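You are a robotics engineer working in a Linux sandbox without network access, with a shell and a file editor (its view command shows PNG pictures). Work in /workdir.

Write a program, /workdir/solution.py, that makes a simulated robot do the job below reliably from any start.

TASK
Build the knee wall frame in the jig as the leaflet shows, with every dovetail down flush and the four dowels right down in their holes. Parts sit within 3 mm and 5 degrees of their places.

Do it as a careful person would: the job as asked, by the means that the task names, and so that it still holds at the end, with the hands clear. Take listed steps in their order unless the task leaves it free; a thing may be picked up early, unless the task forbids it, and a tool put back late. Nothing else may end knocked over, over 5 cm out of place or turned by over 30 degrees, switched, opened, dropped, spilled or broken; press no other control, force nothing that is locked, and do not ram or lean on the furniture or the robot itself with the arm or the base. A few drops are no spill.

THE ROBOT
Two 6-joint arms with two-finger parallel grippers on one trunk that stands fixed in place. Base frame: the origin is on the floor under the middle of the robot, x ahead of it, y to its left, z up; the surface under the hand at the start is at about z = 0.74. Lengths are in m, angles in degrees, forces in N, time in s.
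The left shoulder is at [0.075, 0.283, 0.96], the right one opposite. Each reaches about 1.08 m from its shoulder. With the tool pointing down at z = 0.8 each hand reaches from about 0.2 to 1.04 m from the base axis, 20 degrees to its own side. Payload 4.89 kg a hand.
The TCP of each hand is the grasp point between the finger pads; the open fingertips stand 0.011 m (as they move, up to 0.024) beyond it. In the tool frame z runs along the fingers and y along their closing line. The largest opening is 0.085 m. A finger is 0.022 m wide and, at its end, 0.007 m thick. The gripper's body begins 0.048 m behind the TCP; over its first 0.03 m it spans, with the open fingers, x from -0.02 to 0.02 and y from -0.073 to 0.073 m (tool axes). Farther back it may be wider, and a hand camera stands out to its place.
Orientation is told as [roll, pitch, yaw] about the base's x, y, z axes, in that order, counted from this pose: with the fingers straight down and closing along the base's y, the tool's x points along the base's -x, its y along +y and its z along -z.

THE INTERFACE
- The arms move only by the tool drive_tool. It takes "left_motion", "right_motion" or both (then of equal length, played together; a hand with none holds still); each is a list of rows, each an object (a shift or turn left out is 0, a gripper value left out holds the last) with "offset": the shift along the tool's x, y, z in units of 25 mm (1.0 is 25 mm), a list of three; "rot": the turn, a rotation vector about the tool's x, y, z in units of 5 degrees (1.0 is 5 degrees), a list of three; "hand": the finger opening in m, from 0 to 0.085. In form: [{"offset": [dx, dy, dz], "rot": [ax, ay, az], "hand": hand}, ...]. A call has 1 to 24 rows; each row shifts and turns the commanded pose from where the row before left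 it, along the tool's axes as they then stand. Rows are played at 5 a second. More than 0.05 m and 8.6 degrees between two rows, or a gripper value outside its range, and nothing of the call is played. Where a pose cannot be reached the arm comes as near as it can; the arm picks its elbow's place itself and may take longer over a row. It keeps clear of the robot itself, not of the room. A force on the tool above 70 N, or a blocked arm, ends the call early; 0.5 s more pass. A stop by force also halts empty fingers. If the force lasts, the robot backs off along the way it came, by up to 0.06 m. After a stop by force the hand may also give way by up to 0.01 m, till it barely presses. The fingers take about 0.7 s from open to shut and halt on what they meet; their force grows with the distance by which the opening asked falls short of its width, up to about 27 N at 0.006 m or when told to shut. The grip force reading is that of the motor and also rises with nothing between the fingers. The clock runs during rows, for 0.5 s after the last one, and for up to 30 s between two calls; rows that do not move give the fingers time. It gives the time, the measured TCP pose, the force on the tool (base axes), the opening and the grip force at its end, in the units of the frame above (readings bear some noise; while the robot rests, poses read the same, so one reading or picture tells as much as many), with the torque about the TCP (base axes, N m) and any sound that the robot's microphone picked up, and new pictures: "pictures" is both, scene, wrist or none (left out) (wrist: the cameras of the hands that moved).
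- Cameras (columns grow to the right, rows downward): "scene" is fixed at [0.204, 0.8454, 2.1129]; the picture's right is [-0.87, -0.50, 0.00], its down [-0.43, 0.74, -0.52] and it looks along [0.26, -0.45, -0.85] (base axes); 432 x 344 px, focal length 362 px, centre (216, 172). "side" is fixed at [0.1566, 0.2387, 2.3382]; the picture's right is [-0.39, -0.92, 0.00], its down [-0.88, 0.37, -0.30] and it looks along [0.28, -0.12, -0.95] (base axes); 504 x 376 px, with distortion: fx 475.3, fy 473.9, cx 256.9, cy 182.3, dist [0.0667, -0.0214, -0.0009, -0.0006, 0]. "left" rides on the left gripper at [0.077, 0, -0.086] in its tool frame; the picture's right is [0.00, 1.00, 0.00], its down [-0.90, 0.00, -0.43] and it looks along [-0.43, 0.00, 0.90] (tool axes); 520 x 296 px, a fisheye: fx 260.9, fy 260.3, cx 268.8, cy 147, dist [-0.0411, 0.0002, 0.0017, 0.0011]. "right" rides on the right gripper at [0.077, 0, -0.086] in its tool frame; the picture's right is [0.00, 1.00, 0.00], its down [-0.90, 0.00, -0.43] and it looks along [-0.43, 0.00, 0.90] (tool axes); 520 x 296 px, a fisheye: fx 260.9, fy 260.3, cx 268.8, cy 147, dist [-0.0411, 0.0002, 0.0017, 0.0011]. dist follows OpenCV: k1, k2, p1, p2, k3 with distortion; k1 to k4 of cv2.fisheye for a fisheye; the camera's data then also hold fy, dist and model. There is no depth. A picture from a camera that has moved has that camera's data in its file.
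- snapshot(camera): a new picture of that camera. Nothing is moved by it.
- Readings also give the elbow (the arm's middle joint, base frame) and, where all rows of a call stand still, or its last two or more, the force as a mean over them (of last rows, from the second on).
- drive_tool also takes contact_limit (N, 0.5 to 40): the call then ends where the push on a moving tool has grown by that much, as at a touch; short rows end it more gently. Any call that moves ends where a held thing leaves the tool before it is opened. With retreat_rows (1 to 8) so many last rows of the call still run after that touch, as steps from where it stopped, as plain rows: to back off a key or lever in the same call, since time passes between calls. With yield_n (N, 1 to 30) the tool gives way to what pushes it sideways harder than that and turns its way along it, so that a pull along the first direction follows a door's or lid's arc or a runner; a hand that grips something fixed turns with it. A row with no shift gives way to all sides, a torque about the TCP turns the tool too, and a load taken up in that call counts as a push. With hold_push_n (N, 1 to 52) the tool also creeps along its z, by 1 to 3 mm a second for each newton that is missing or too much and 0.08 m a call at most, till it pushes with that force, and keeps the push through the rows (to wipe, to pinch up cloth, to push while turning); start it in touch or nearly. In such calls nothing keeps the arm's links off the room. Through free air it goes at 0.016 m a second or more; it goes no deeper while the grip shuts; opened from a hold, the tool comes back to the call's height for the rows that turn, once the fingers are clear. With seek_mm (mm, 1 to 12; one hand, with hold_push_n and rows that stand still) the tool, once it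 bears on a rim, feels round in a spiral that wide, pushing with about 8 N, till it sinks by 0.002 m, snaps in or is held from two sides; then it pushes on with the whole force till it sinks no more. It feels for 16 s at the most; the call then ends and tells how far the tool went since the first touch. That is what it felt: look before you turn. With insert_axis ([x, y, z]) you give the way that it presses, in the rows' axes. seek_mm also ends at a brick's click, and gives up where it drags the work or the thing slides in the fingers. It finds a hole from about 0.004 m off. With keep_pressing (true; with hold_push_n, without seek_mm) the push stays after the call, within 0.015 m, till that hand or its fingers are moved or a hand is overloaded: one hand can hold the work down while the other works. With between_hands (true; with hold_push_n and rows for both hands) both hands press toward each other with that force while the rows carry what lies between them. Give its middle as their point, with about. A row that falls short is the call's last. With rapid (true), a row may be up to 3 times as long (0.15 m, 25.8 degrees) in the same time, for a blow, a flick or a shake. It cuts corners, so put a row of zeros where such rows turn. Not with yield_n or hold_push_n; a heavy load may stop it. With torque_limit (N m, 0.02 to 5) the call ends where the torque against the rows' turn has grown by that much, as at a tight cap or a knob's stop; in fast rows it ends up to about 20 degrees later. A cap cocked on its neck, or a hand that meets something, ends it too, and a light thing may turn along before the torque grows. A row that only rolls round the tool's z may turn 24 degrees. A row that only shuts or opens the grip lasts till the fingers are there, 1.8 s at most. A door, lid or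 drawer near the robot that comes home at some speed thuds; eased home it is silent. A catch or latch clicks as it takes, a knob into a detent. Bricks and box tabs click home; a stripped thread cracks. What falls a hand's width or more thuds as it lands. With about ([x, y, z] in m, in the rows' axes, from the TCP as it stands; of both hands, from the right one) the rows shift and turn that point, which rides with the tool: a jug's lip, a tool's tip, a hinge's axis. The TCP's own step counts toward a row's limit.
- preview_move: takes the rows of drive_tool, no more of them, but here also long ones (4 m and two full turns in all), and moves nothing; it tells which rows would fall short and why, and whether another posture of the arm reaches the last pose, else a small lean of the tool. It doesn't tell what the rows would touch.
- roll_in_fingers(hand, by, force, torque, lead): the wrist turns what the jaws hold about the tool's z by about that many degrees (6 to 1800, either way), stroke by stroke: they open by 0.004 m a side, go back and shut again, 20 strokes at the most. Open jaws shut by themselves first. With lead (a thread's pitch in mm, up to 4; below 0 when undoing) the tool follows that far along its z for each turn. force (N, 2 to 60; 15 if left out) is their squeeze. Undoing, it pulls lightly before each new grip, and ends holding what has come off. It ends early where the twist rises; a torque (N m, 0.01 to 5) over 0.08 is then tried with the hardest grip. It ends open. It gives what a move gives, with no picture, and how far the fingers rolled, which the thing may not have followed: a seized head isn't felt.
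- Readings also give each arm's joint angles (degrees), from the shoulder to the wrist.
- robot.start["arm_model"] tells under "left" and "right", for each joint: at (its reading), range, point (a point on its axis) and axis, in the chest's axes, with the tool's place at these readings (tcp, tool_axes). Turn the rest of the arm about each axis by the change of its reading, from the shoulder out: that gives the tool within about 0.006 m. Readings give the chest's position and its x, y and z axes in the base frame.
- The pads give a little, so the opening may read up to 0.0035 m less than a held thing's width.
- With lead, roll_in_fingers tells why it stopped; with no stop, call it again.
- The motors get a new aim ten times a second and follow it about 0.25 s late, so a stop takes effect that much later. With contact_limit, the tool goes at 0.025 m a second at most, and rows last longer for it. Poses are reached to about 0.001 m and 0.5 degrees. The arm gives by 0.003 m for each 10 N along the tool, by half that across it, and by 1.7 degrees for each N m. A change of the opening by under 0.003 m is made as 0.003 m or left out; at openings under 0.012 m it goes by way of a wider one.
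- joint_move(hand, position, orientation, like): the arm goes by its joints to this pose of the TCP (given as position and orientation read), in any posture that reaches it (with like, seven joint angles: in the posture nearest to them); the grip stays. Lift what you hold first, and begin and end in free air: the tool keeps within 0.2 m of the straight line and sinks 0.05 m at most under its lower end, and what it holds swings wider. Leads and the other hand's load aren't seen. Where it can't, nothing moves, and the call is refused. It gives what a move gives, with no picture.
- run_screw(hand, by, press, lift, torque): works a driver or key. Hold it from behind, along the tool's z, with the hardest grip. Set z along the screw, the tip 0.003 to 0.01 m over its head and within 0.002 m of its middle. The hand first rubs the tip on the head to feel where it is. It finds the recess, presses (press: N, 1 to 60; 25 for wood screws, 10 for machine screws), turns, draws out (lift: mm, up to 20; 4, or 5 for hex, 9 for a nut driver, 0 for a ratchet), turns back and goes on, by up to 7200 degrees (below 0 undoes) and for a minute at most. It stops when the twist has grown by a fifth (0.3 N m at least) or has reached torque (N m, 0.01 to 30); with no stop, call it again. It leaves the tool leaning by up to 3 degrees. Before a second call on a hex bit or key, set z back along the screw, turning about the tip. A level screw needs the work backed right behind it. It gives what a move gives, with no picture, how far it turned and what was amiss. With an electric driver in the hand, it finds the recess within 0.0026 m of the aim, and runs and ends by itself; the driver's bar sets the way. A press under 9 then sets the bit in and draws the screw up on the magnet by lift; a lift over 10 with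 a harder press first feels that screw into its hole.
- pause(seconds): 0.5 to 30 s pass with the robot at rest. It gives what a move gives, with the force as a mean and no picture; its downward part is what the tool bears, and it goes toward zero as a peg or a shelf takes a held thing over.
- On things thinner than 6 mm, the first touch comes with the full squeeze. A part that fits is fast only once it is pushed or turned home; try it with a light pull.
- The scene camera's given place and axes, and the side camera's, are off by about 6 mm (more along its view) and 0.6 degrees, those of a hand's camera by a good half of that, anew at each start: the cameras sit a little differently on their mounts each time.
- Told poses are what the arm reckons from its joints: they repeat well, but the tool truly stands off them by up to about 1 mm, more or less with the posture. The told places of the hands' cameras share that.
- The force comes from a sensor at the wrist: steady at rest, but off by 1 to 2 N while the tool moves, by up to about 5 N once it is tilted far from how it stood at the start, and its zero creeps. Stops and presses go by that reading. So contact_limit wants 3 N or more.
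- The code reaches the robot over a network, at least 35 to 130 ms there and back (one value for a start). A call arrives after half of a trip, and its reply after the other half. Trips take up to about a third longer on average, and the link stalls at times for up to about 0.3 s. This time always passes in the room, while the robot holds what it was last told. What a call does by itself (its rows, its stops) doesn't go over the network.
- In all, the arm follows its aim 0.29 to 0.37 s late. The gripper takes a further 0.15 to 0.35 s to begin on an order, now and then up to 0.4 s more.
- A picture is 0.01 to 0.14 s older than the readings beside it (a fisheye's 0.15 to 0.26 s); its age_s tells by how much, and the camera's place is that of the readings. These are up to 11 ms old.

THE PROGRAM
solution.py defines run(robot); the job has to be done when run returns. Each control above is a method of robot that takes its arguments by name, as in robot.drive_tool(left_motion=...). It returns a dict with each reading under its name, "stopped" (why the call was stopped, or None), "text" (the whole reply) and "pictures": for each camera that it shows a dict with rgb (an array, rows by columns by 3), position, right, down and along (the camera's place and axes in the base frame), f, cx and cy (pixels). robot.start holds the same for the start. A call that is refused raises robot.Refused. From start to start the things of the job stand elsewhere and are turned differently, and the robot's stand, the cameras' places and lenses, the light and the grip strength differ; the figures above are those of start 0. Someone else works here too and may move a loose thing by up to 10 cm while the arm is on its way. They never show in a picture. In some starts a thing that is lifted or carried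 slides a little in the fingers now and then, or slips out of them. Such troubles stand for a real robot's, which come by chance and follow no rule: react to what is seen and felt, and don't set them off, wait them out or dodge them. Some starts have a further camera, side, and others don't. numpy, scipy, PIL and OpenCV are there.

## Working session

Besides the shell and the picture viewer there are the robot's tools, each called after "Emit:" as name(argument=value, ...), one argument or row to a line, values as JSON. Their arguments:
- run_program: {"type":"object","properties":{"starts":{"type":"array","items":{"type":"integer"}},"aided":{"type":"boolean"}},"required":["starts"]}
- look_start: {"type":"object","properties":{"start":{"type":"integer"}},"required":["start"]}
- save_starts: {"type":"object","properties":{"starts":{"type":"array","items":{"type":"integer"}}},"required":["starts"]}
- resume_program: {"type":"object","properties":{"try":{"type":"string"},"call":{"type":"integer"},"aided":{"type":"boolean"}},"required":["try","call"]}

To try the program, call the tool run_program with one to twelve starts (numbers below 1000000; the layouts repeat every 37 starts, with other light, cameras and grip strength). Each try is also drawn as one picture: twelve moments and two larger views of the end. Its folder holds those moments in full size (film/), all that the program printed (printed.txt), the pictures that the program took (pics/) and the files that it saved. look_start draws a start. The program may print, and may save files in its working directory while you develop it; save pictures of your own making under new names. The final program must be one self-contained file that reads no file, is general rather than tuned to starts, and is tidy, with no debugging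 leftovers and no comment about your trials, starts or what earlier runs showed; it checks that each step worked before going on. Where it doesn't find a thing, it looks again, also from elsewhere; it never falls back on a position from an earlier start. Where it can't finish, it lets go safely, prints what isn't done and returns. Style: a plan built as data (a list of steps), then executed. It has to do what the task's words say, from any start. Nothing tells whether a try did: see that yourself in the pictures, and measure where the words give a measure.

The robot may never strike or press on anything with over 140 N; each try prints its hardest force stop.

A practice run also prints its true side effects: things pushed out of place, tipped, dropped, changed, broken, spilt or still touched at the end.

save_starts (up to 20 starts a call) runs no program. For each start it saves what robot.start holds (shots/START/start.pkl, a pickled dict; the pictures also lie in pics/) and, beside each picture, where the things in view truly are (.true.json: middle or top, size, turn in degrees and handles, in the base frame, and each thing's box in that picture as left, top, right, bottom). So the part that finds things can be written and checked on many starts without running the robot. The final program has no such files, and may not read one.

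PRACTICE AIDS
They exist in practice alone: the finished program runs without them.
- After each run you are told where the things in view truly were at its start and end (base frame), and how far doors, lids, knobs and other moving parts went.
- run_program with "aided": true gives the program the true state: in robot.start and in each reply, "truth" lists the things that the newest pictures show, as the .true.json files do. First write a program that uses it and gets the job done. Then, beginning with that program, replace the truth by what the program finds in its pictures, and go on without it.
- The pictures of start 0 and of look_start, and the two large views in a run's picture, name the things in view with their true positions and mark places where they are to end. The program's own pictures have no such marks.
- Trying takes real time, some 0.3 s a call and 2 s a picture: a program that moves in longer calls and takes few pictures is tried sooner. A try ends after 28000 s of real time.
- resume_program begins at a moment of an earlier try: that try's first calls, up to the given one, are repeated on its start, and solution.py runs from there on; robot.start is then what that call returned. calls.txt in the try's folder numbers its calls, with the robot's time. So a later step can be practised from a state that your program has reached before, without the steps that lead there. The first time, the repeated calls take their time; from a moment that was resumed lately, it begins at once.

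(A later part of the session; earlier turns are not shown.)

```bash
cd /workdir; cat src/d_job.py
```

```text
# ---------------------------------------------------------------- planning

@dataclass(eq=False)
class Route:
    """How to bring a part to a place. The seat is the carried shape's pose there."""
    cost: float
    arm: Arm
    part: Thing
    hold: Hold
    seat: np.ndarray = None
    grip: np.ndarray = None
    bias: np.ndarray = None
    setbacks: int = 0

    @property
    def shape(self):
        return self.hold.carried or self.part.shape

    @property
    def grasp(self):
        return self.part.pose @ self.hold.tool

    @property
    def held(self):
        """Where the part is now."""
        return self.arm.tool @ self.grip

    @property
    def tip(self):
        """How the part has turned in the fingers, as a rotation vector."""
        return twist_between(self.hold.grip, self.grip)[3:]

    def tool_for(self, matrix):
        return matrix @ inverse(self.grip)


def awkwardness(tool):
    """Least when the hand's camera is on the robot's side."""
    return abs(wrap(heading(tool) + 180)) / 40


class Bench:
    """What is known to be on the table, and the ways to move it.

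    Holds for which the fingers have to wedge two parts apart are kept as a last resort.
    """

    def __init__(self, arms):
        self.arms, self.jig, self.leaflet, self.bounds = arms, None, None, None
        self.loose, self.placed, self.tried, self.may_wedge = [], [], Counter(), False

    def things(self, without=None):
        return [self.jig, self.leaflet] + self.placed + [part for part in self.loose if part is not without]

    def seat(self, step):
        rise = DOWEL_LENGTH - HOLE_DEPTH if step.shape is DOWEL else 0
        return self.jig.pose @ pose(step.x, step.y, rise, yaw=step.yaw)

    def lift(self, route, matrix):
        """How far the part has to rise from this pose to pass over all the others."""
        tops = [footprint(other)[:, 2].max() for other in self.loose if other is not route.part]
        clearance = 0.04 if route.shape.kind is DOWEL else 0.022
        return max(tops + [FRAME_TOP]) + clearance - apply(matrix, bulk(route.shape))[:, 2].min()

    def clears_leaflet(self, tool, points):
        return not self.leaflet or Obstacles([self.leaflet]).distances(apply(tool, points)).min() > 0.013

    def has_room(self, tool, hold, obstacles):
        """Whether the hand can come to this pose along its fingers and shut there."""
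        return (all(obstacles.room(backed_off(tool, back), hold.points) > hold.margin for back in (0, 0.02, 0.05))
                and self.clears_leaflet(tool, PALM_POINTS))

    @staticmethod
    def lifted(arm, grasp, lift):
        """Straight above the grasp, or as little nearer to the robot as its reach demands."""
        inward = unit((arm.pivots[0] - grasp[:3, 3]) * (1, 1, 0))
        goals = [pose(*inward * nearer) @ raised(grasp, lift) for nearer in (0, 0.015, 0.03)]
        return next((goal for goal in goals if arm.reaches(goal)), goals[-1])

    def takes(self, part, holds):
        """Yields the ways in which an arm can take the part up, the plainest first."""
        obstacles, routes = Obstacles(self.things(without=part)), []
        for arm, hold in product(self.arms, [hold for hold in holds if hold.margin > 0 or self.may_wedge]):
            grasp = part.pose @ hold.tool
            stretch = arm.stretch(grasp)
            if stretch < FULL_STRETCH:
                cost = hold.cost + self.tried[arm, hold] + 20 * stretch + awkwardness(grasp)
                routes.append(Route(cost, arm, part, hold))
        for route in sorted(routes, key=lambda route: route.cost):
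            arm, grasp = route.arm, route.grasp
            if self.has_room(grasp, route.hold, obstacles) and arm.reaches(grasp, backed_off(grasp, LOOK_BACK)):
                lift = self.lift(route, grasp @ route.hold.grip)
                if arm.reaches(raised(grasp, 0.02), self.lifted(arm, grasp, lift)):
                    yield route

    def ending_at(self, route, seats):
        """The route with the handiest of these seats that its arm can set the part in, or None."""
        obstacles, tool_in_part = Obstacles(self.things(without=route.part)), inverse(route.hold.grip)
        for seat in sorted(seats, key=lambda seat: awkwardness(seat @ tool_in_part)):
            tool = seat @ tool_in_part
            above = raised(tool, self.lift(route, seat))
            if (self.has_room(tool, route.hold, obstacles) and self.can_pass(route.arm, above)
                    and route.arm.reaches(tool, backed_off(tool, LOOK_BACK))):
                haul = np.linalg.norm(seat[:2, 3] - route.part.pose[:2, 3])
                swing = abs(wrap(heading(tool) - heading(route.grasp)))
                return Route(route.cost + 20 * haul + swing / 30, route.arm, route.part, route.hold, seat)
        return None

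    def way_round(self, route, start):
        """Poses for a dowel that lead round the frame, since it could not be got out of the cells.

        The last is just outside the frame, next to the seat.
        """
        def side(point):
            return 0 if point[0] > 0 and abs(point[1]) < 0.27 else np.sign(point[1])

        above = inverse(self.jig.pose) @ raised(route.seat, self.lift(route, route.seat))
        start, end = apply(inverse(self.jig.pose), start), above[:3, 3]
        places = [(0.25, 0.29 * side(point)) for point in (start, end) if side(point) and side(start) != side(end)]
        places.append((end[0], side(end) * max(abs(end[1]), 0.29)) if side(end) else (max(end[0], 0.25), end[1]))
        return [self.jig.pose @ compose(above[:3, :3], (x, y, end[2])) for x, y in places]

    def can_pass(self, arm, tool):
        return self.clears_leaflet(tool, hand_points(DOWEL.width)) and arm.reaches(tool)

    def route(self, part, step):
        """The best way to set this part, or None."""
        holds = part.shape.holds
        if part.shape is LYING_DOWEL:
            holds = part.shape.slanted_holds if level_under(part) else []
        seats = [self.seat(step) @ pose(yaw=turn) for turn in step.shape.symmetries]
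        routes = filter(None, (self.ending_at(route, seats) for route in islice(self.takes(part, holds), 150)))
        first = None
        for route in routes:
            first = first or route
            way = self.way_round(route, part.pose[:3, 3]) if step.shape is DOWEL else []
            if all(self.can_pass(route.arm, matrix @ inverse(route.hold.grip)) for matrix in way):
                return route
        return first and replace(first, cost=first.cost + 50)

    def on_table(self, points):
        return np.all((points[:, :2] > self.bounds[0]) & (points[:, :2] < self.bounds[1]))

    def has_floor(self, part, berth):
        """Whether the part lies flat, with free floor beside it to roll it over on and take it again."""
        shape, level = part.shape, level_under(part)
        if level is None:
            return False
        end, side, beside = shape.length / 2, shape.width / 2, shape.height if isinstance(shape, Toppled) else 0
        floor = box_points((-end, -side - beside, -shape.height), (end, side, -shape.height), 0.015)
        around, under = apply(part.pose, floor), apply(part.pose, floor * (0.6, 1, 1))
        if not self.on_table(around):
            return False
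        if level == BOARD and Obstacles([self.jig]).distances(under - (0, 0, 0.006)).max() > 0:
            return False
        return Obstacles(self.things(without=part), berth).distances(around + (0, 0, 0.006)).min() > 0

    def rolling(self, part, berth=0.006):
        """A way to roll a toppled timber over where it lies, or None."""
        if not (isinstance(part.shape, Toppled) and self.has_floor(part, berth)):
            return None
        obstacles, ways = Obstacles(self.things(without=part), berth), {}
        for hold in part.shape.fingertip_holds:
            tools = rolled(part.pose @ hold.tool, part)[::-4]
            tools += withdrawn(tools[0])
            if all(obstacles.room(tool, hand_points(part.shape.width)) > 0.0005 for tool in tools):
                ways[hold] = tools
        return next((route for route in self.takes(part, ways) if route.arm.reaches(*ways[route.hold])), None)

    def supposing(self, part, matrix):
        """The bench and the part as they would be with the part at another pose."""
        bench, moved = copy(self), replace(part, pose=matrix)
        bench.loose = [moved if other is part else other for other in self.loose]
        return bench, moved

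    def free_places(self, part, wish):
        """Yields the bench and the part as they would be with the part at a free place, the nearest first."""
        places = box_points((0.4, self.bounds[0][1]), (0.8, self.bounds[1][1]), 0.025)
        places = sorted(places, key=lambda place: np.linalg.norm(place - wish[:2, 3]))
        levels = (TABLE, BOARD) if isinstance(part.shape, Toppled) else (TABLE,)
        yaws = [heading(wish), *range(0, 360, 15)]
        for berth, (x, y), level, yaw in product((0.024, 0.011), places, levels, yaws):
            bench, moved = self.supposing(part, pose(x, y, level + part.shape.height, yaw=yaw))
            if bench.has_floor(moved, berth):
                yield bench, moved

    def way_aside(self, part, step, hemmed=None, gap=0.0):
        """A route to a free place, at which the part can be set upright or be taken to its seat."""
        toppled, takes = isinstance(part.shape, Toppled), list(islice(self.takes(part, part.shape.holds), 12))
        for bench, moved in self.free_places(part, part.pose) if takes else []:
            if (hemmed and gap_between(moved, hemmed) < gap) or (toppled and not bench.rolling(moved, 0.01)):
                continue
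            route = next(filter(None, (self.ending_at(take, [moved.pose]) for take in takes)), None)
            if route and (toppled or bench.route(moved, step)):
                return route
        return None

    def in_the_way(self, part):
        """The fewest loose timbers that have to go for the part to be taken."""
        bench = copy(self)
        neighbours = [other for other in self.loose if other is not part and other.shape.kind is not DOWEL]
        neighbours = [other for other in neighbours if gap_between(part, other) < 0.08]
        for count in range(3):
            for group in combinations(neighbours, count):
                bench.loose = [other for other in self.loose if other not in group]
                if any(bench.takes(part, part.shape.holds)):
                    return group
        return ()

    def resting_place(self, route):
        """A free place for the held part, with as much of its tipping undone as the hand can manage."""
        hold, as_held = route.hold, replace(route, hold=replace(route.hold, grip=route.grip))
        for share in (0, 0.3, 0.6, 1):
            for _, moved in islice(self.free_places(route.part, route.held), 400):
                seat = moved.pose @ hold.tool @ hold.grip @ twisted(np.r_[0, 0, 0, share * route.tip])
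                seat = raised(seat, level_under(moved) - apply(seat, bulk(route.shape))[:, 2].min())
                if self.ending_at(as_held, [seat]):
                    return seat
        raise Setback(f"there is no place to set the {route.shape.name} down")

    def way_out(self, part):
        """A route on which a hemmed-in part is dragged or pushed to where there is room to take it."""
        def is_clear(route, move):
            stages = [part.pose @ twisted(np.multiply(move, share / 8)) for share in range(8, 0, -1)]
            points, tools = np.vstack([apply(stage, body) for stage in stages]), np.array(stages) @ route.hold.tool
            return (self.on_table(points) and obstacles.distances(points).min() > 0
                    and all(self.has_room(tool, route.hold, obstacles) for tool in tools)
                    and route.arm.reaches(tools[0]))

        @cache
        def frees(move, holds):
            bench, moved = self.supposing(part, part.pose @ twisted(np.array(move)))
            return any(bench.takes(moved, holds))

        shape, obstacles, body = part.shape, Obstacles(self.things(without=part)), bulk(part.shape, 0.004)
        roomy = tuple(hold for hold in shape.holds if hold.cost < 60)
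        if any(self.takes(part, roomy)):
            return None
        routes = [route for holds, end in product((shape.end_holds, shape.pushes), (1, -1))
                  for route in islice(self.takes(part, [hold for hold in holds if end * hold.tool[0, 3] > 0]), 10)]
        pushes = [route for route in routes if not route.hold.span]
        for holds, route in [*product([roomy], routes), *product([tuple(shape.end_holds)], pushes)]:
            for move in slides(part, route.hold):
                if is_clear(route, move) and frees(move, holds):
                    return replace(route, seat=part.pose @ twisted(np.array(move)))
        return None


def gap_between(part, other):
    return Obstacles([other]).distances(apply(part.pose, bulk(part.shape))).min()


def slides(part, hold):
    """Moves of a part as twists in its own frame: about lengthwise, a timber's with the end at the hand swung aside."""
    end, length = np.sign(hold.tool[0, 3]), part.shape.length
    if part.shape is LYING_DOWEL:
        ways = product((0, 0.03, 0.06, 0.12, 0.25, 0.45), (0.025, 0.05, 0.08, 0.12, 0.16, 0.2, 0.25), (1, -1))
        return [(-end * push, side * drift * push, 0, 0, 0, 0) for drift, push, side in ways]
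    if hold.span:
        ways = [(pull, side * swing) for pull, swing, side in product((0, 0.04, 0.08, 0.16), (0.03, 0.055, 0), (1, -1))]
    else:
        ways = [(-push, side * 0.35 * push) for push in (0.04, 0.07, 0.11) for side in (1, -1, 0)]
    return [(end * pull, end * swing / 2, 0, 0, 0, np.degrees(swing / length)) for pull, swing in ways if pull or swing]


def rolled(tool, part):
    """The tool's poses as it rolls the part over its lower edge on the -y side."""
    edge = part.pose @ pose(0, -part.shape.width / 2, -part.shape.height)
    return [edge @ pose(roll=angle) @ inverse(edge) @ tool for angle in np.linspace(0, ROLL_ANGLE, 13)]


def withdrawn(tool):
    """The tool's poses after a roll. Drawn off level at first, the upper finger tips the part on."""
    level = pose(*-0.02 * unit(tool[:3, 2] * (1, 1, 0))) @ tool
    return [level, backed_off(level, 0.05), raised(backed_off(level, 0.05), 0.1)]


def centred(grip):
    """The pads centre a held thing and square it up; it keeps its shift along them and its tilt."""
    across = grip[:3, np.abs(grip[1, :3]).argmax()]
    turn = np.degrees(np.cross(across, (0, np.sign(across[1]), 0)))
    return compose(twisted(np.r_[0, 0, 0, turn])[:3, :3] @ grip[:3, :3], grip[:3, 3] * (1, 0, 1))


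def is_seated(shape, matrix, seat):
    """Neither end can lie below its place, so a tilt counts only as far as the middle stands proud."""
    ends = np.array([(k * shape.length / 2, 0, 0) for k in (1, -1)])
    error = apply(matrix, ends) - apply(seat, ends)
    return np.abs(error[:, :2]).max() < 0.004 and min(np.abs(error[:, 2]).max(), abs(error[:, 2].sum())) < 0.003
< truncated lines 292-470 >
...p(view, route.shape.solid)
        if not seen or np.linalg.norm(route.tip) > 10:
            self.release()
            raise Setback(f"the {route.shape.name} is not in the fingers as it should be")
        if level_under(route.part) and level_under(seen) and abs(route.held[2, 1]) < 0.03:
            route.grip = centred(inverse(view.tool) @ levelled([view], seen, held=True).pose)
        route.bias = inverse(seen.pose) @ route.held

    def lose(self, part, site):
        self.bench.loose.remove(part)
        self.leads.append(site)

    def holds_part(self):
        return abs(self.carrying.arm.reading("finger_gap") - self.carrying.hold.span) < 0.004

    def check_hold(self):
        if not self.holds_part():
            raise Setback(f"the {self.carrying.shape.name} is not in the fingers")

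    def measure_grip(self, view, shape):
        """Finds how the part sits in the fingers; returns it as it is seen, or None if it cannot be made out."""
        route = self.carrying
        self.check_hold()
        held = find_held(view, shape, route.grip @ inverse(route.bias))
        if held:
            route.grip = centred(inverse(view.tool) @ held.pose @ route.bias)
        return held

    def lift(self):
        route = self.carrying
        start, lift = route.arm.tool, self.bench.lift(route, route.held)
        if lift > 0.005:
            route.arm.move(raised(start, min(lift, 0.03)), stride=0.01)
            self.check_hold()
            route.arm.move(self.bench.lifted(route.arm, start, lift), stride=0.02)
        self.check_hold()

    def carry(self):
        """Takes the part to above its seat; a dowel stops just short of the frame."""
        route, arm = self.carrying, self.carrying.arm
        self.lift()
        way = self.bench.way_round(route, route.held[:3, 3]) if route.shape.kind is DOWEL else []
        way = [tool for tool in map(route.tool_for, way) if self.bench.can_pass(arm, tool)]
        for tool in way or [route.tool_for(raised(route.seat, self.bench.lift(route, route.seat)))]:
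            self.travel(arm, tool)
        self.check_hold()

    def lower(self, clear, has_caught=lambda: False):
        """Lowers the part from this far above its seat until it goes no further; a brush in passing does not count."""
        route, arm = self.carrying, self.carrying.arm
        arm.settle(route.tool_for(raised(route.seat, min(clear + 0.009, self.bench.lift(route, route.seat)))))
        goal = route.tool_for(raised(route.seat, -route.shape.sink))
        for _ in range(5):
            before = arm.tool[2, 3]
            touched = arm.feel(goal, force=route.shape.push)
            self.check_hold()
            if has_caught() or not touched or not goal[2, 3] + 0.006 < arm.tool[2, 3] < before - 0.001:
                return

    def fit_timber(self):
        """Lowers the timber into the frame. An end that catches tips it, and the next try aims off from there."""
        def has_caught():
            if not self.measure_grip(route.arm.look(), route.shape):
                raise Setback(f"the {route.shape.name} cannot be made out over its place")
            return abs(route.held[2, 0]) > 0.045

        route = self.carrying
        if not self.measure_grip(route.arm.look(), route.shape.solid) or np.linalg.norm(route.tip) > MOST_TIP:
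            raise Setback(f"the {route.shape.name} has shifted too far in the fingers")
        self.lower(0.025 if route.shape is PLATE else HEIGHT, has_caught)
        if not is_seated(route.shape, route.held, route.seat):
            route.seat = route.seat @ pose(-0.0012 * np.sign(route.held[2, 0]))
            raise Setback(f"the {route.shape.name} did not go right down")

    def fit_dowel(self, step):
        """Lowers the dowel into its hole; further tries aim off to either side.

        A dowel that slides up in the fingers stays proud when they meet the frame, and is pressed home later.
        """
        route, view = self.carrying, self.carrying.arm.look()
        if not is_end_on(route.grip):
            self.measure_grip(view, DOWEL)
        if np.linalg.norm(route.tip) > MOST_TIP:
            raise Setback("the dowel has shifted too far in the fingers")
        planned = compose(route.seat[:3, :3], self.bench.seat(step)[:3, 3])
        route.seat = find_hole(view, planned) @ pose((0, 0.0025, -0.0025)[route.setbacks % 3])
        self.lower(HOLE_DEPTH)
        on_the_frame = apply(route.arm.tool, hand_points(DOWEL.width))[:, 2].min() < FRAME_TOP + 0.004
        if route.held[2, 3] - route.seat[2, 3] > (0.028 if on_the_frame else 0.012):
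            raise Setback("the dowel did not go into its hole")

    def release(self):
        """Lets go and draws back. The part then counts as astray until it has been seen."""
        route, self.carrying = self.carrying, None
        self.lose(route.part, route.held[:3, 3])
        route.arm.set_fingers(route.hold.opening)
        route.arm.move(backed_off(route.arm.tool, 0.04), backed_off(route.arm.tool, LOOK_BACK), stride=0.02)

    def set_down(self):
        self.carry()
        self.lower(HEIGHT)
        self.release()

    def put_away(self):
        self.carrying.seat = self.bench.resting_place(self.carrying)
        self.set_down()

    # Setting things right

    def roll_over(self, route):
        """Rolls a toppled timber over its edge, past the point of balance, and eases it down."""
        arm, shape = route.arm, route.shape
        self.grasp(route)
        tools = rolled(arm.tool, route.part)
        arm.move(*(raised(tool, 0.002) for tool in tools), stride=0.01)
        arm.feel(raised(tools[-1], -0.002), force=4, stride=0.0005)
        self.carrying = None
        self.lose(route.part, arm.tool[:3, 3])
        arm.set_fingers(shape.width + 0.006)
        level, clear, above = withdrawn(arm.tool)
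        arm.move(level, clear, stride=0.004)
        arm.move(above)

    def slide(self, route):
        """Drags or pushes a part along the surface that it lies on."""
        arm, part = route.arm, route.part
        move = inverse(part.pose) @ route.seat
        self.reach_for(route)
        self.lose(part, route.seat[:3, 3])
        if route.hold.span:
            arm.set_fingers(0)
        start = raised(arm.tool, 0.002 * bool(route.hold.span))
        arm.feel(start, part.pose @ move @ inverse(part.pose) @ start, force=15, stride=0.005)
        arm.set_fingers(route.hold.opening)
        arm.move(backed_off(arm.tool, 0.06), stride=0.01)

    def move_aside(self, route):
        self.grasp(route)
        self.set_down()

    def step_for(self, part):
        return next(step for step in self.todo if step.shape is part.shape.kind)

    def remedy(self, part):
        """An action and its route for one move toward having the part upright and free, or None."""
        bench = self.bench
        if route := bench.rolling(part):
            return self.roll_over, route
        if route := bench.way_aside(part, self.step_for(part)):
            return self.move_aside, route
        for gap, neighbour in product((0.08, 0.02), bench.in_the_way(part)):
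            if route := bench.way_aside(neighbour, self.step_for(neighbour), part, gap):
                return self.move_aside, route
        if not isinstance(part.shape, Dowel) and (route := bench.way_out(part)):
            return self.slide, route
        return None

    def sort_out(self, part):
        if remedy := self.remedy(part):
            action, route = remedy
            action(route)
        elif self.bench.may_wedge:
            self.lose(part, part.pose[:3, 3])
            raise Setback(f"there is no way to take the {part.shape.name} from where it lies")
        self.bench.may_wedge = not remedy

    def choose(self, step, parts):
        """The route for this step, such that the part's twin can still be set as well."""
        twins = [other for other in self.todo if other is not step and other.shape is step.shape]
        routes = [route for route in (self.bench.route(part, step) for part in parts) if route]
        if len(routes) == 2 and len(twins) == 1:
            for route in routes:
                rest = self.bench.route(parts[route.part is parts[0]], twins[0])
                route.cost += rest.cost if rest else 1000
        return min(routes, key=lambda route: route.cost, default=None)

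    def prepare(self, step):
        """Deals with what has fallen or shifted, and returns the step's route; None if its part is in already."""
        bench, seats = self.bench, [self.bench.seat(step) @ pose(yaw=turn) for turn in step.shape.symmetries]
        if step.shape is DOWEL and self.leads and self.dowel_is_home(seats[0]):
            return None
        for _ in range(ATTEMPTS):
            self.track_down(step)
            parts = [part for part in bench.loose if part.shape.kind is step.shape]
            if not parts:
                raise Setback(f"no {step.shape.name} is to be seen")
            for part, seat in product(parts, seats):
                if part.shape is step.shape and is_seated(part.shape, part.pose, seat):
                    bench.loose.remove(part)
                    return None
            stray = max(filter(is_astray, bench.loose), key=lambda part: part.pose[2, 3], default=None)
            if stray and stray.shape is not step.shape:
                self.sort_out(stray)
            elif route := self.choose(step, [stray] if stray else parts):
                return route
            else:
                self.sort_out(stray or parts[0])
        raise Setback(f"the {step.shape.name} cannot be got ready")

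    # The steps

    def dowel_rise(self, arm, seat):
        """How far the dowel in this hole stands proud of its place; None if none is seen there."""
        tools = self.stations(arm, seat[:3, 3], seat[2, 3] + 0.09, sorted(range(-120, 121, 30), key=abs))
        nearest = min(tools, key=lambda tool: round(np.linalg.norm((tool @ pose(-0.04) - seat)[:2, 3]), 2))
        views, dowel = [self.look_from(arm, nearest)], Thing(SET_DOWEL, seat, (0.001, 0.001, 0.004) + (1e-5,) * 3)
        scan(views, dowel, [raised(seat, rise) for rise in np.arange(-0.002, HOLE_DEPTH, 0.001)], 0.0012)
        fit(views, [dowel], (3, 2, 2))
        return dowel.pose[2, 3] - seat[2, 3] if np.all(dowel.support > (0.7, 0.4)) else None

    def press_down(self, arm, seat, rise):
        """Presses on a dowel with the shut fingertips, and tells whether they are stopped where its top belongs."""
        tools = [backed_off(compose(hold.tool[:3, :3], seat[:3, 3]), fingertip_reach(0)) for hold in DOWEL.holds]
        tools = [tool for tool in tools if all(self.bench.can_pass(arm, raised(tool, z)) for z in (0, rise + 0.05))]
        tool = min(tools, key=lambda tool: awkwardness(tool) + 300 * tool[2, 2])
        self.travel(arm, raised(tool, rise + 0.05), 0)
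        arm.settle(raised(tool, rise + 0.01))
        is_home = arm.feel(raised(tool, -0.015), force=18) and abs(arm.tool[2, 3] - tool[2, 3]) < 0.004
        arm.move(raised(tool, rise + 0.05))
        return is_home

    def dowel_is_home(self, seat):
        """Looks whether a dowel is right down in this hole, and presses it home if it seems to stand proud."""
        arm = self.arm_for(seat[:3, 3])
        rise = self.dowel_rise(arm, seat)
        return rise is not None and (rise < 0.002 or self.press_down(arm, seat, rise))

    def confirm(self, route, step):
        """Checks the part that has just been let go."""
        if route.shape is DOWEL:
            in_place = self.dowel_is_home(self.bench.seat(step))
        else:
            seen = Thing(route.shape, route.seat, (0.001, 0.001, 0.005, 0.3, 1, 0.5))
            fit([route.arm.look()], [seen], (4, 3, 2, 2))
            in_place = seen.support[0] > 0.65 and abs(seen.pose[2, 3] - route.seat[2, 3]) < 0.006
        if not in_place:
            raise Setback(f"the {route.shape.name} is not seen in its place")
        self.leads.pop()

    def set_part(self, step):
        if not self.carrying:
            route = self.prepare(step)
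            if route is None:
                return
            self.grasp(route)
            if step.shape is not DOWEL:
                self.gauge()
        route = self.carrying
        self.carry()
        if step.shape is DOWEL:
            self.fit_dowel(step)
        else:
            self.fit_timber()
        self.release()
        self.confirm(route, step)

    def recover(self, step):
        """Notes where a part slipped out; a part still held gets one more try, then a fresh grasp."""
        route = self.carrying
        route.arm.set_fingers(0)
        route.setbacks += 1
        if not self.holds_part():
            self.carrying = None
            self.lose(route.part, route.arm.tool[:3, 3])
            route.arm.set_fingers(route.hold.opening)
        elif route.setbacks > 4:
            self.release()
        elif route.setbacks > 2 or np.linalg.norm(route.tip) > MOST_TIP or not self.is_bound_for(route, step):
            self.put_away()

    def is_bound_for(self, route, step):
        return route.shape is step.shape and np.linalg.norm((route.seat - self.bench.seat(step))[:3, 3]) < 0.006

    def attempt(self, step):
        self.bench.tried, self.bench.may_wedge, self.searches = Counter(), False, 0
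        for _ in range(ATTEMPTS):
            if succeeds(self.set_part, step):
                return True
            for _ in range(ATTEMPTS):
                if not self.carrying or succeeds(self.recover, step):
                    break
            if self.searches > SEARCHES:
                break
        return False

    def build(self):
        if any(succeeds(self.survey) for _ in range(3)):
            while self.todo and self.attempt(self.todo[0]):
                step = self.todo.pop(0)
                self.bench.placed.append(Thing(step.shape, self.bench.seat(step)))
        if self.carrying and not succeeds(self.put_away) and self.carrying:
            succeeds(self.release)
        for arm in self.arms:
            succeeds(self.park, arm)


def succeeds(action, *arguments):
    try:
        action(*arguments)
        return True
    except Setback as setback:
        print(f"Setback: {setback}.")
        return False


def stands_ready(part):
    """Whether it is a timber that stands upright on the table."""
    return isinstance(part.shape, Timber) and level_under(part) == TABLE


def is_astray(part):
    return isinstance(part.shape, Bar) and not stands_ready(part)


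def camera_at(x, y, z, yaw, tilt):
    """The tool pose that has the hand's camera at this place."""
    return pose(x, y, z, pitch=tilt, yaw=yaw) @ FINGERS_DOWN @ pose(*-CAMERA_PLACE)


def run(robot):
    builder = Builder(robot, build_plan())
    builder.build()
    for step in builder.todo:
        print(f"Not done: {step}.")
    if not builder.todo:
        print("The frame is built and dowelled.")
```

```bash
cd /workdir; sed -n 596,720p runs/027_start173/log.txt | cut -c1-260
```

```text
== jack stud at (-0.135, +0.000) in the jig
   route jack  right cost 22 open 0.049 grip [-0.0 0.0 -12.0][180.0 0.0 -0.0] grasp [387.7 -589.0 791.0][0.0 -0.0 -47.1] seat [440.6 -0.5 815.0][0.0 0.0 -180.0]
#457 l t1064 n20 [349.2 619.5 1102.6] [0.2 0.3 -0.2] F[-0.2 -1.0 0.3] T[0.16 -0.01 -0.03] g48.8  
#458 r t1067 n8 [387.1 -589.5 931.0] [-0.3 0.3 -47.1] F[0.1 0.2 -0.7] T[-0.03 0.01 -0.02] g49.2  
#459 pic right [('jack ', [0.388, -0.588, 0.771], -47.0, 0)]
   fit  jack stud moved [-0.25 -0.35 -0.00 0.00 0.00 -0.08] sup [1.00 0.99] [388.2 -588.9 803.0][-0.0 0.0 132.8] 
#460 r t1070 n6 [388.9 -588.2 836.0] [0.2 -0.3 -47.5] F[0.6 0.0 -0.6] T[-0.01 0.09 -0.02] g49.2  
#461 r t1071 n2 [388.2 -589.1 836.4] [-0.3 0.1 -47.1] F[0.3 0.1 -0.8] T[-0.01 0.06 -0.02] g49.2  
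#462 r t1074 n11 [388.1 -589.4 791.4] [0.2 0.1 -47.1] F[0.8 0.3 -0.3] T[-0.04 0.12 -0.01] g49.2 {'contact_limit': 8} 
#463 r t1076 n2 [388.2 -589.4 791.2] [0.2 0.1 -47.1] F[0.2 0.3 -0.6] T[-0.02 0.05 -0.03] g38.0  
#464 pic right [('jack ', [0.387, -0.589, 0.771], -47.0, 0)]
   held Solid moved [-0.7 -0.2 -0.4 0.2 0.2 0.0] sup [0.97 0.66] [388.6 -589.6 802.6][0.0 0.2 132.9] tool [-0.4 0.2 -11.4][-179.8 -0.3 -0.0]
   fit held jack stud moved [0.18 -0.04 -0.00 0.00 -0.00 -0.06] sup [0.91 0.62] [388.5 -589.4 803.0][0.0 -0.0 132.8] tool [-0.2 0.3 -11.8][-179.8 -0.1 0.1]
#465 r t1081 n5 [388.2 -589.2 820.9] [0.3 0.1 -47.1] F[0.1 -0.3 -1.9] T[0.05 0.02 -0.04] g38.0  
#466 r t1083 n5 [388.1 -589.5 888.1] [0.2 0.2 -47.1] F[0.2 0.0 -1.5] T[0.00 0.03 -0.04] g38.0  
#467 r t1088 n21 [439.5 -0.1 886.0] [-0.3 -0.1 0.1] F[0.5 -0.7 -1.9] T[0.10 0.07 -0.02] g38.0  
#468 pic right [('wall ', [0.394, 0.0, 0.784], -90.0, 0), ('hatch', [0.487, 0.0, 0.784], -90.0, 0), ('jack ', [0.439, -0.001, 0.866], 0.0, 1)]
   held Solid moved [0.6 -0.2 -0.0 0.2 -0.3 -0.1] sup [0.89 0.74] [439.4 0.1 897.4][0.7 0.1 -180.0] tool [0.2 0.4 -11.4][-179.6 -0.0 0.1]
#469 r t1090 n2 [441.1 -0.7 874.9] [-0.3 -0.1 0.1] F[-0.1 -0.1 -0.8] T[0.00 0.00 -0.02] g38.0  
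#470 r t1095 n24 [441.5 -0.0 805.4] [0.3 0.0 0.1] F[0.1 0.4 -0.7] T[-0.03 0.04 0.00] g38.0 {'contact_limit': 11} 
#471 r t1096 n3 [441.3 -0.4 803.4] [0.3 0.0 0.1] F[1.0 0.9 6.3] T[-0.07 0.20 -0.01] g38.0 {'contact_limit': 11} 
#472 pic right [('wall ', [0.394, 0.0, 0.784], -90.0, 0), ('hatch', [0.487, 0.0, 0.784], -90.0, 0), ('jack ', [0.441, -0.001, 0.783], 0.0, 0)]
   held Timber moved [-0.1 -0.2 -0.2 0.1 0.2 -0.1] sup [1.00 0.87] [441.2 -0.1 814.7][-0.0 0.2 180.0] tool [0.1 0.4 -11.3][-179.7 -0.2 0.1]
#473 r t1099 n2 [441.3 -0.4 803.4] [0.3 0.0 0.1] F[0.5 0.1 -0.2] T[-0.02 0.10 -0.01] g48.8  
#474 r t1102 n9 [441.1 -1.8 939.7] [0.3 0.0 0.1] F[0.1 0.0 -1.0] T[-0.01 0.03 -0.05] g48.8  
#475 pic right [('wall ', [0.394, 0.0, 0.784], -90.0, 0), ('hatch', [0.487, 0.0, 0.784], -90.0, 0), ('jack ', [0.441, -0.001, 0.783], 0.0, 0)]
   fit  jack stud moved [-0.02 -0.08 -0.95 -0.00 0.42 -0.19] sup [1.00 0.99] [440.6 -0.4 814.0][0.0 0.4 179.8] 
== dowel at (-0.189, -0.161) in the jig
   route dowel right cost 26 open 0.028 grip [-0.0 0.0 1.5][180.0 0.0 180.0] grasp [850.5 -193.0 811.5][-0.0 0.0 -0.0] seat [386.1 -161.5 840.0][-0.0 -0.0 0.0]
#476 r t1106 n13 [849.7 -193.7 951.6] [0.0 0.0 0.1] F[0.8 -0.1 -1.4] T[0.00 0.12 -0.02] g27.6  
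#477 pic right [('locat', [0.846, -0.153, 0.777], -79.0, 0), ('locat', [0.847, -0.195, 0.778], -99.0, 8)]
   fit  dowel moved [-0.59 0.74 0.00 -0.00 0.00 -0.00] sup [0.80 0.98] [849.9 -192.3 810.0][-0.0 0.0 -0.0] 
#478 r t1108 n6 [849.7 -192.6 856.6] [0.0 0.0 0.1] F[-0.2 -0.2 -0.7] T[0.04 -0.03 -0.02] g27.9  
#479 r t1111 n11 [849.4 -193.3 811.6] [0.0 -0.1 -0.4] F[0.8 -0.6 -0.8] T[0.08 0.14 0.00] g27.6 {'contact_limit': 8} 
#480 r t1113 n2 [849.5 -195.0 811.9] [-0.4 -0.1 -0.4] F[0.6 -3.9 -0.9] T[-0.14 0.13 0.00] g12.0  
#481 r t1115 n5 [849.3 -193.6 841.9] [0.0 -0.1 -0.4] F[0.0 -0.1 -1.2] T[0.02 0.02 -0.05] g11.6  
#482 r t1117 n6 [850.1 -194.7 921.8] [-0.3 0.2 -0.4] F[0.3 0.5 -1.5] T[-0.06 0.07 -0.04] g11.6  
#483 r t1118 n5 [825.1 -290.3 922.3] [-0.3 0.2 0.1] F[0.5 0.5 -1.1] T[-0.06 0.08 -0.03] g11.6  
#484 r t1122 n16 [385.3 -291.2 918.4] [0.1 -0.5 0.1] F[0.9 0.3 -1.5] T[-0.03 0.14 -0.04] g11.6  
#485 pic right [('locat', [0.383, -0.291, 0.883], -101.0, 5)]
   held Dowel moved [-0.0 -0.1 -11.0 -0.0 0.1 0.0] sup [0.82 0.50] [385.8 -291.2 905.5][0.1 -0.3 0.1] tool [-0.3 -0.1 12.9][180.0 -0.2 -180.0]
   fit  Hole moved [-0.24 -0.08 -0.00 -0.00 0.00 -0.00] sup [0.99 0.99] [385.9 -161.6 815.0][-0.0 -0.0 0.0] 
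#486 r t1126 n8 [386.0 -161.2 902.0] [0.1 -0.2 0.1] F[-0.1 -0.2 -1.3] T[0.02 -0.01 -0.04] g11.6  
#487 r t1128 n19 [386.6 -160.9 882.4] [0.1 -0.3 0.1] F[0.5 -0.2 0.1] T[0.04 0.00 -0.02] g11.6 {'contact_limit': 9} stopped in row 10 (right hand): the force on the tool changed by as much as was asked; the commanded pose now lies on the row's line, as far alon
#488 r t1129 n13 [386.4 -161.1 882.4] [0.1 -0.3 0.1] F[1.0 0.6 -0.1] T[-0.09 0.05 -0.02] g11.6 {'contact_limit': 9} stopped in row 3 (right hand): the force on the tool changed by as much as was asked; the commanded pose now lies on the row's line, as far alon
!! Setback: the dowel did not go into its hole.
#489 r t1130 n2 [386.4 -161.1 882.4] [0.1 -0.2 0.1] F[0.6 0.3 -0.2] T[-0.06 0.05 -0.01] g11.6  
== dowel at (-0.189, -0.161) in the jig
#490 r t1132 n5 [385.8 -161.3 912.0] [0.1 -0.2 0.1] F[-0.1 0.1 -1.3] T[-0.03 0.00 -0.04] g11.6  
#491 r t1133 n3 [385.9 -161.3 932.8] [0.1 -0.2 0.1] F[0.2 0.0 -1.1] T[0.01 0.05 -0.05] g11.6  
#492 r t1135 n6 [385.5 -289.6 933.2] [-0.3 -0.2 -0.4] F[0.7 1.0 -1.7] T[-0.14 0.13 -0.04] g11.6  
#493 pic right [('locat', [0.383, -0.29, 0.898], -101.0, 6)]
   held Dowel moved [-0.1 -0.4 -1.1 -0.0 0.1 -0.0] sup [0.82 0.50] [385.9 -290.2 919.2][-0.3 0.1 -0.4] tool [-0.3 -0.4 14.0][180.0 -0.3 -180.0]
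   fit  Hole moved [-0.03 -0.39 -0.00 -0.00 0.00 0.00] sup [0.99 0.99] [386.1 -161.9 815.0][-0.0 -0.0 0.0] 
#494 r t1139 n8 [387.9 -161.9 903.4] [0.2 -0.4 0.0] F[0.2 -0.2 -0.8] T[0.01 0.02 -0.03] g11.6  
#495 r t1141 n19 [388.8 -161.8 881.9] [0.1 -0.4 0.0] F[0.6 -0.3 -0.1] T[0.05 -0.01 -0.02] g11.6 {'contact_limit': 9} stopped in row 10 (right hand): the force on the tool changed by as much as was asked; the commanded pose now lies on the row's line, as far al
#496 r t1142 n12 [388.7 -161.9 881.8] [0.1 -0.4 0.0] F[0.9 0.1 -0.3] T[0.00 0.03 -0.02] g11.6 {'contact_limit': 9} stopped in row 3 (right hand): the force on the tool changed by as much as was asked; the commanded pose now lies on the row's line, as far along
!! Setback: the dowel did not go into its hole.
#497 r t1144 n2 [388.6 -162.0 881.8] [0.1 -0.4 0.0] F[0.2 -0.2 -0.4] T[0.02 0.02 -0.02] g11.6  
== dowel at (-0.189, -0.161) in the jig
#498 r t1145 n5 [388.3 -162.1 911.7] [0.1 -0.4 0.0] F[0.1 0.4 -1.5] T[-0.06 0.02 -0.04] g11.6  
#499 r t1146 n3 [388.2 -162.3 933.6] [0.1 -0.4 0.0] F[0.2 -0.1 -1.4] T[0.03 0.04 -0.04] g11.6  
#500 r t1148 n6 [388.9 -289.7 934.8] [-0.3 -0.3 0.1] F[0.3 0.0 -1.5] T[0.00 0.08 -0.02] g11.6  
#501 pic right [('locat', [0.386, -0.29, 0.9], -100.0, 9)]
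   held Dowel moved [-0.1 0.0 -3.8 -0.0 0.3 -0.0] sup [0.89 0.55] [389.1 -289.7 917.0][-0.2 0.3 0.1] tool [-0.1 0.0 17.8][180.0 -0.6 -180.0]
   fit  Hole moved [-0.48 -0.09 -0.00 -0.00 0.00 -0.00] sup [0.99 0.99] [385.6 -161.6 815.0][-0.0 -0.0 0.0] 
#502 r t1152 n8 [381.8 -161.8 906.4] [0.2 -0.3 0.1] F[0.4 0.1 -0.4] T[-0.01 0.08 -0.03] g11.6  
#503 r t1153 n2 [383.4 -162.1 907.4] [-0.2 -0.7 0.1] F[1.1 -0.5 -0.9] T[0.06 0.17 -0.02] g11.6  
#504 r t1156 n19 [383.5 -161.4 882.7] [-0.1 -0.8 0.1] F[0.5 -0.2 0.8] T[-0.01 0.14 -0.02] g11.6 {'contact_limit': 9} stopped in row 11 (right hand): the force on the tool changed by as much as was asked; the commanded pose now lies on the row's line, as far al
#505 r t1157 n11 [383.6 -161.5 882.7] [-0.1 -0.9 0.1] F[1.1 0.1 0.6] T[0.06 0.00 -0.01] g11.6 {'contact_limit': 9} stopped in row 3 (right hand): the force on the tool changed by as much as was asked; the commanded pose now lies on the row's line, as far along
!! Setback: the dowel did not go into its hole.
#506 r t1158 n2 [383.5 -161.5 882.7] [-0.1 -0.8 0.1] F[0.7 -0.2 -0.2] T[0.02 0.05 -0.01] g11.6  
#507 r t1160 n5 [383.0 -161.5 912.3] [-0.1 -0.8 0.1] F[0.4 -0.2 -1.3] T[0.03 0.07 -0.05] g11.6  
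#508 r t1162 n3 [382.9 -161.5 937.8] [-0.1 -0.8 0.1] F[0.6 0.2 -1.3] T[-0.03 0.09 -0.04] g11.6  
#509 r t1164 n6 [399.2 -307.6 937.5] [-0.1 -0.8 0.1] F[0.7 0.4 -1.4] T[-0.04 0.13 -0.04] g11.6  
#510 r t1165 n4 [400.2 -307.1 894.8] [0.3 -0.3 0.1] F[0.6 -0.2 -1.1] T[0.01 0.10 -0.02] g11.6  
#511 r t1170 n24 [400.9 -307.4 825.7] [-0.2 -0.7 0.1] F[0.3 0.3 -0.4] T[-0.05 0.07 -0.02] g11.6 {'contact_limit': 9} 
#512 r t1172 n3 [400.9 -307.1 819.6] [-0.2 -0.7 0.1] F[0.3 0.2 -0.8] T[-0.03 0.05 -0.02] g11.6 {'contact_limit': 9} 
#513 r t1173 n2 [400.9 -307.1 819.6] [-0.2 -0.7 0.1] F[-0.2 0.1 -0.9] T[-0.02 -0.02 -0.01] g28.3  
#514 r t1176 n9 [399.3 -307.0 959.7] [-0.2 -0.7 0.1] F[0.4 0.1 -1.2] T[-0.01 0.07 -0.03] g28.3  
== dowel at (-0.189, -0.161) in the jig
#515 r t1177 n5 [346.1 -161.6 930.2] [0.0 -0.1 0.0] F[-0.1 -0.6 -1.0] T[0.09 -0.01 -0.04] g85.1  
#516 pic right 
   fit  dowel moved [0.05 0.03 0.57 0.00 -0.00 0.00] sup [0.03 0.12] [386.2 -161.5 850.6][-0.0 -0.0 0.0] 
   SITE [401.2 -307.2 801.8]
#517 r t1183 n22 [436.1 -287.8 959.7] [0.2 0.1 -150.0] F[0.3 0.4 -1.1] T[-0.07 0.07 -0.02] g85.1  
#518 pic right [('locat', [0.43, -0.308, 0.746], -91.0, 90)]
#519 r t1186 n8 [408.2 -267.2 960.6] [-0.2 0.3 -100.0] F[0.6 0.4 -0.8] T[-0.05 0.11 -0.02] g85.1  
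#520 pic right [('locat', [0.43, -0.308, 0.746], -91.0, 90)]
#521 r t1190 n8 [375.4 -276.4 959.4] [-0.2 0.0 -50.0] F[0.7 0.2 -1.2] T[-0.03 0.12 -0.02] g85.1  
#522 pic right 
#523 r t1193 n8 [360.7 -307.5 960.5] [0.0 -0.3 0.0] F[1.0 0.2 -0.5] T[-0.02 0.17 -0.02] g85.1  
#524 pic right 
#525 r t1196 n8 [375.7 -337.7 959.9] [0.2 0.0 50.0] F[0.2 0.2 -0.9] T[-0.03 0.07 -0.03] g85.1  
#526 pic right 
#527 r t1199 n8 [408.7 -346.3 959.5] [0.2 0.1 100.4] F[0.7 0.7 -0.9] T[-0.12 0.11 -0.03] g85.1  
#528 pic right [('locat', [0.43, -0.308, 0.746], -91.0, 90)]
#529 r t1202 n8 [436.0 -327.3 960.4] [0.1 0.3 150.0] F[0.0 0.4 -1.6] T[-0.06 0.03 -0.02] g85.1  
#530 pic right [('locat', [0.43, -0.308, 0.746], -91.0, 90)]
   found dowel/lying[430.6 -308.4 752.0][-0.0 -0.0 179.1][1.00 1.00] unknown [] missing []
   truth {('locating d', (0.43, -0.308, 0.746), -91.0, 90)}
   route dowel right cost 27 open 0.028 grip [-0.0 0.0 1.5][180.0 0.0 180.0] grasp [846.3 -153.2 811.5][-0.0 -0.0 -20.0] seat [386.1 -161.5 840.0][-0.0 -0.0 0.0]
#531 r t1210 n24 [846.3 -153.4 952.0] [0.1 0.4 -20.1] F[-0.4 -0.1 -0.9] T[0.00 -0.04 -0.04] g28.3  
#532 pic right [('locat', [0.845, -0.108, 0.777], -90.0, 0), ('locat', [0.846, -0.153, 0.777], -79.0, 0)]
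   fit  dowel moved [-0.47 0.44 0.00 -0.00 0.00 -0.00] sup [0.98 0.98] [845.8 -152.8 810.0][-0.0 0.0 -0.0] 
#533 r t1213 n6 [845.8 -152.6 856.2] [0.3 -0.3 -20.0] F[0.8 -0.1 -0.7] T[0.00 0.13 -0.02] g28.3  
#534 r t1216 n10 [846.2 -152.4 811.8] [-0.1 -0.1 -20.0] F[-0.3 0.3 -0.6] T[-0.04 -0.01 -0.01] g28.3 {'contact_limit': 8} 
#535 r t1217 n2 [846.2 -152.4 811.8] [-0.1 -0.1 -20.0] F[0.1 0.4 -0.4] T[-0.05 0.04 -0.01] g12.0  
#536 r t1219 n5 [846.1 -152.6 841.3] [-0.1 0.0 -20.0] F[0.4 0.3 -1.0] T[-0.04 0.09 -0.04] g12.0  
#537 r t1221 n6 [846.3 -152.4 922.7] [-0.1 -0.1 -20.0] F[0.1 0.3 -0.8] T[-0.04 0.04 -0.03] g12.0  
#538 r t1223 n6 [824.8 -290.2 921.9] [0.2 -0.1 -0.1] F[0.5 0.4 -0.8] T[-0.06 0.11 -0.03] g12.0  
#539 r t1226 n16 [387.5 -291.7 920.6] [-0.1 0.0 -0.1] F[0.5 0.3 -1.2] T[-0.03 0.09 -0.02] g12.0  
#540 pic right [('locat', [0.387, -0.292, 0.886], -59.0, 0), ('locat', [0.43, -0.308, 0.746], -91.0, 90)]
   held Dowel moved [0.0 -0.2 0.7 -0.2 -0.1 -0.0] sup [0.47 0.83] [387.6 -291.8 919.6][-0.3 -0.1 -0.1] tool [0.2 -0.2 1.1][179.8 -0.0 180.0]
   fit  Hole moved [-0.12 -0.25 -0.00 -0.00 0.00 0.00] sup [0.99 0.99] [386.0 -161.8 815.0][-0.0 -0.0 0.0] 
#541 r t1230 n8 [384.8 -161.3 889.6] [-0.2 -0.1 0.4] F[0.5 -0.3 -0.6] T[0.04 0.09 -0.02] g11.6  
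#542 r t1231 n2 [386.4 -161.4 890.7] [0.1 0.2 -0.1] F[-0.2 -0.2 -0.6] T[0.01 -0.01 -0.02] g11.6  
#543 r t1235 n19 [386.6 -161.5 843.2] [-0.3 -0.1 -0.1] F[1.0 0.4 -0.1] T[-0.05 0.13 -0.02] g11.6 {'contact_limit': 9} stopped in row 18 (right hand): the force on the tool changed by as much as was asked; the commanded pose now lies on the row's line, as far a
#544 r t1236 n4 [386.7 -161.5 843.2] [-0.3 -0.1 -0.1] F[0.8 0.4 0.2] T[-0.04 0.13 -0.03] g11.6 {'contact_limit': 9} stopped in row 3 (right hand): the force on the tool changed by as much as was asked; the commanded pose now lies on the row's line, as far alon
#545 r t1238 n2 [386.6 -161.5 843.2] [-0.3 -0.1 -0.1] F[0.4 0.4 -0.9] T[-0.06 0.08 -0.03] g28.3  
#546 r t1240 n9 [386.0 -161.9 983.5] [0.2 0.1 -0.1] F[1.0 0.5 -1.3] T[-0.09 0.18 -0.05] g28.3  
#547 r t1241 n3 [346.6 -161.9 929.6] [-0.2 -0.1 0.2] F[0.3 0.6 -0.8] T[-0.08 0.05 -0.04] g85.1  
#548 pic right [('locat', [0.386, -0.162, 0.807], -57.0, 0)]
   fit  dowel moved [0.23 -0.36 -0.36 0.00 -0.00 -0.00] sup [0.97 0.98] [386.3 -161.9 840.6][-0.0 -0.0 0.0] 
== dowel at (+0.189, -0.161) in the jig
```

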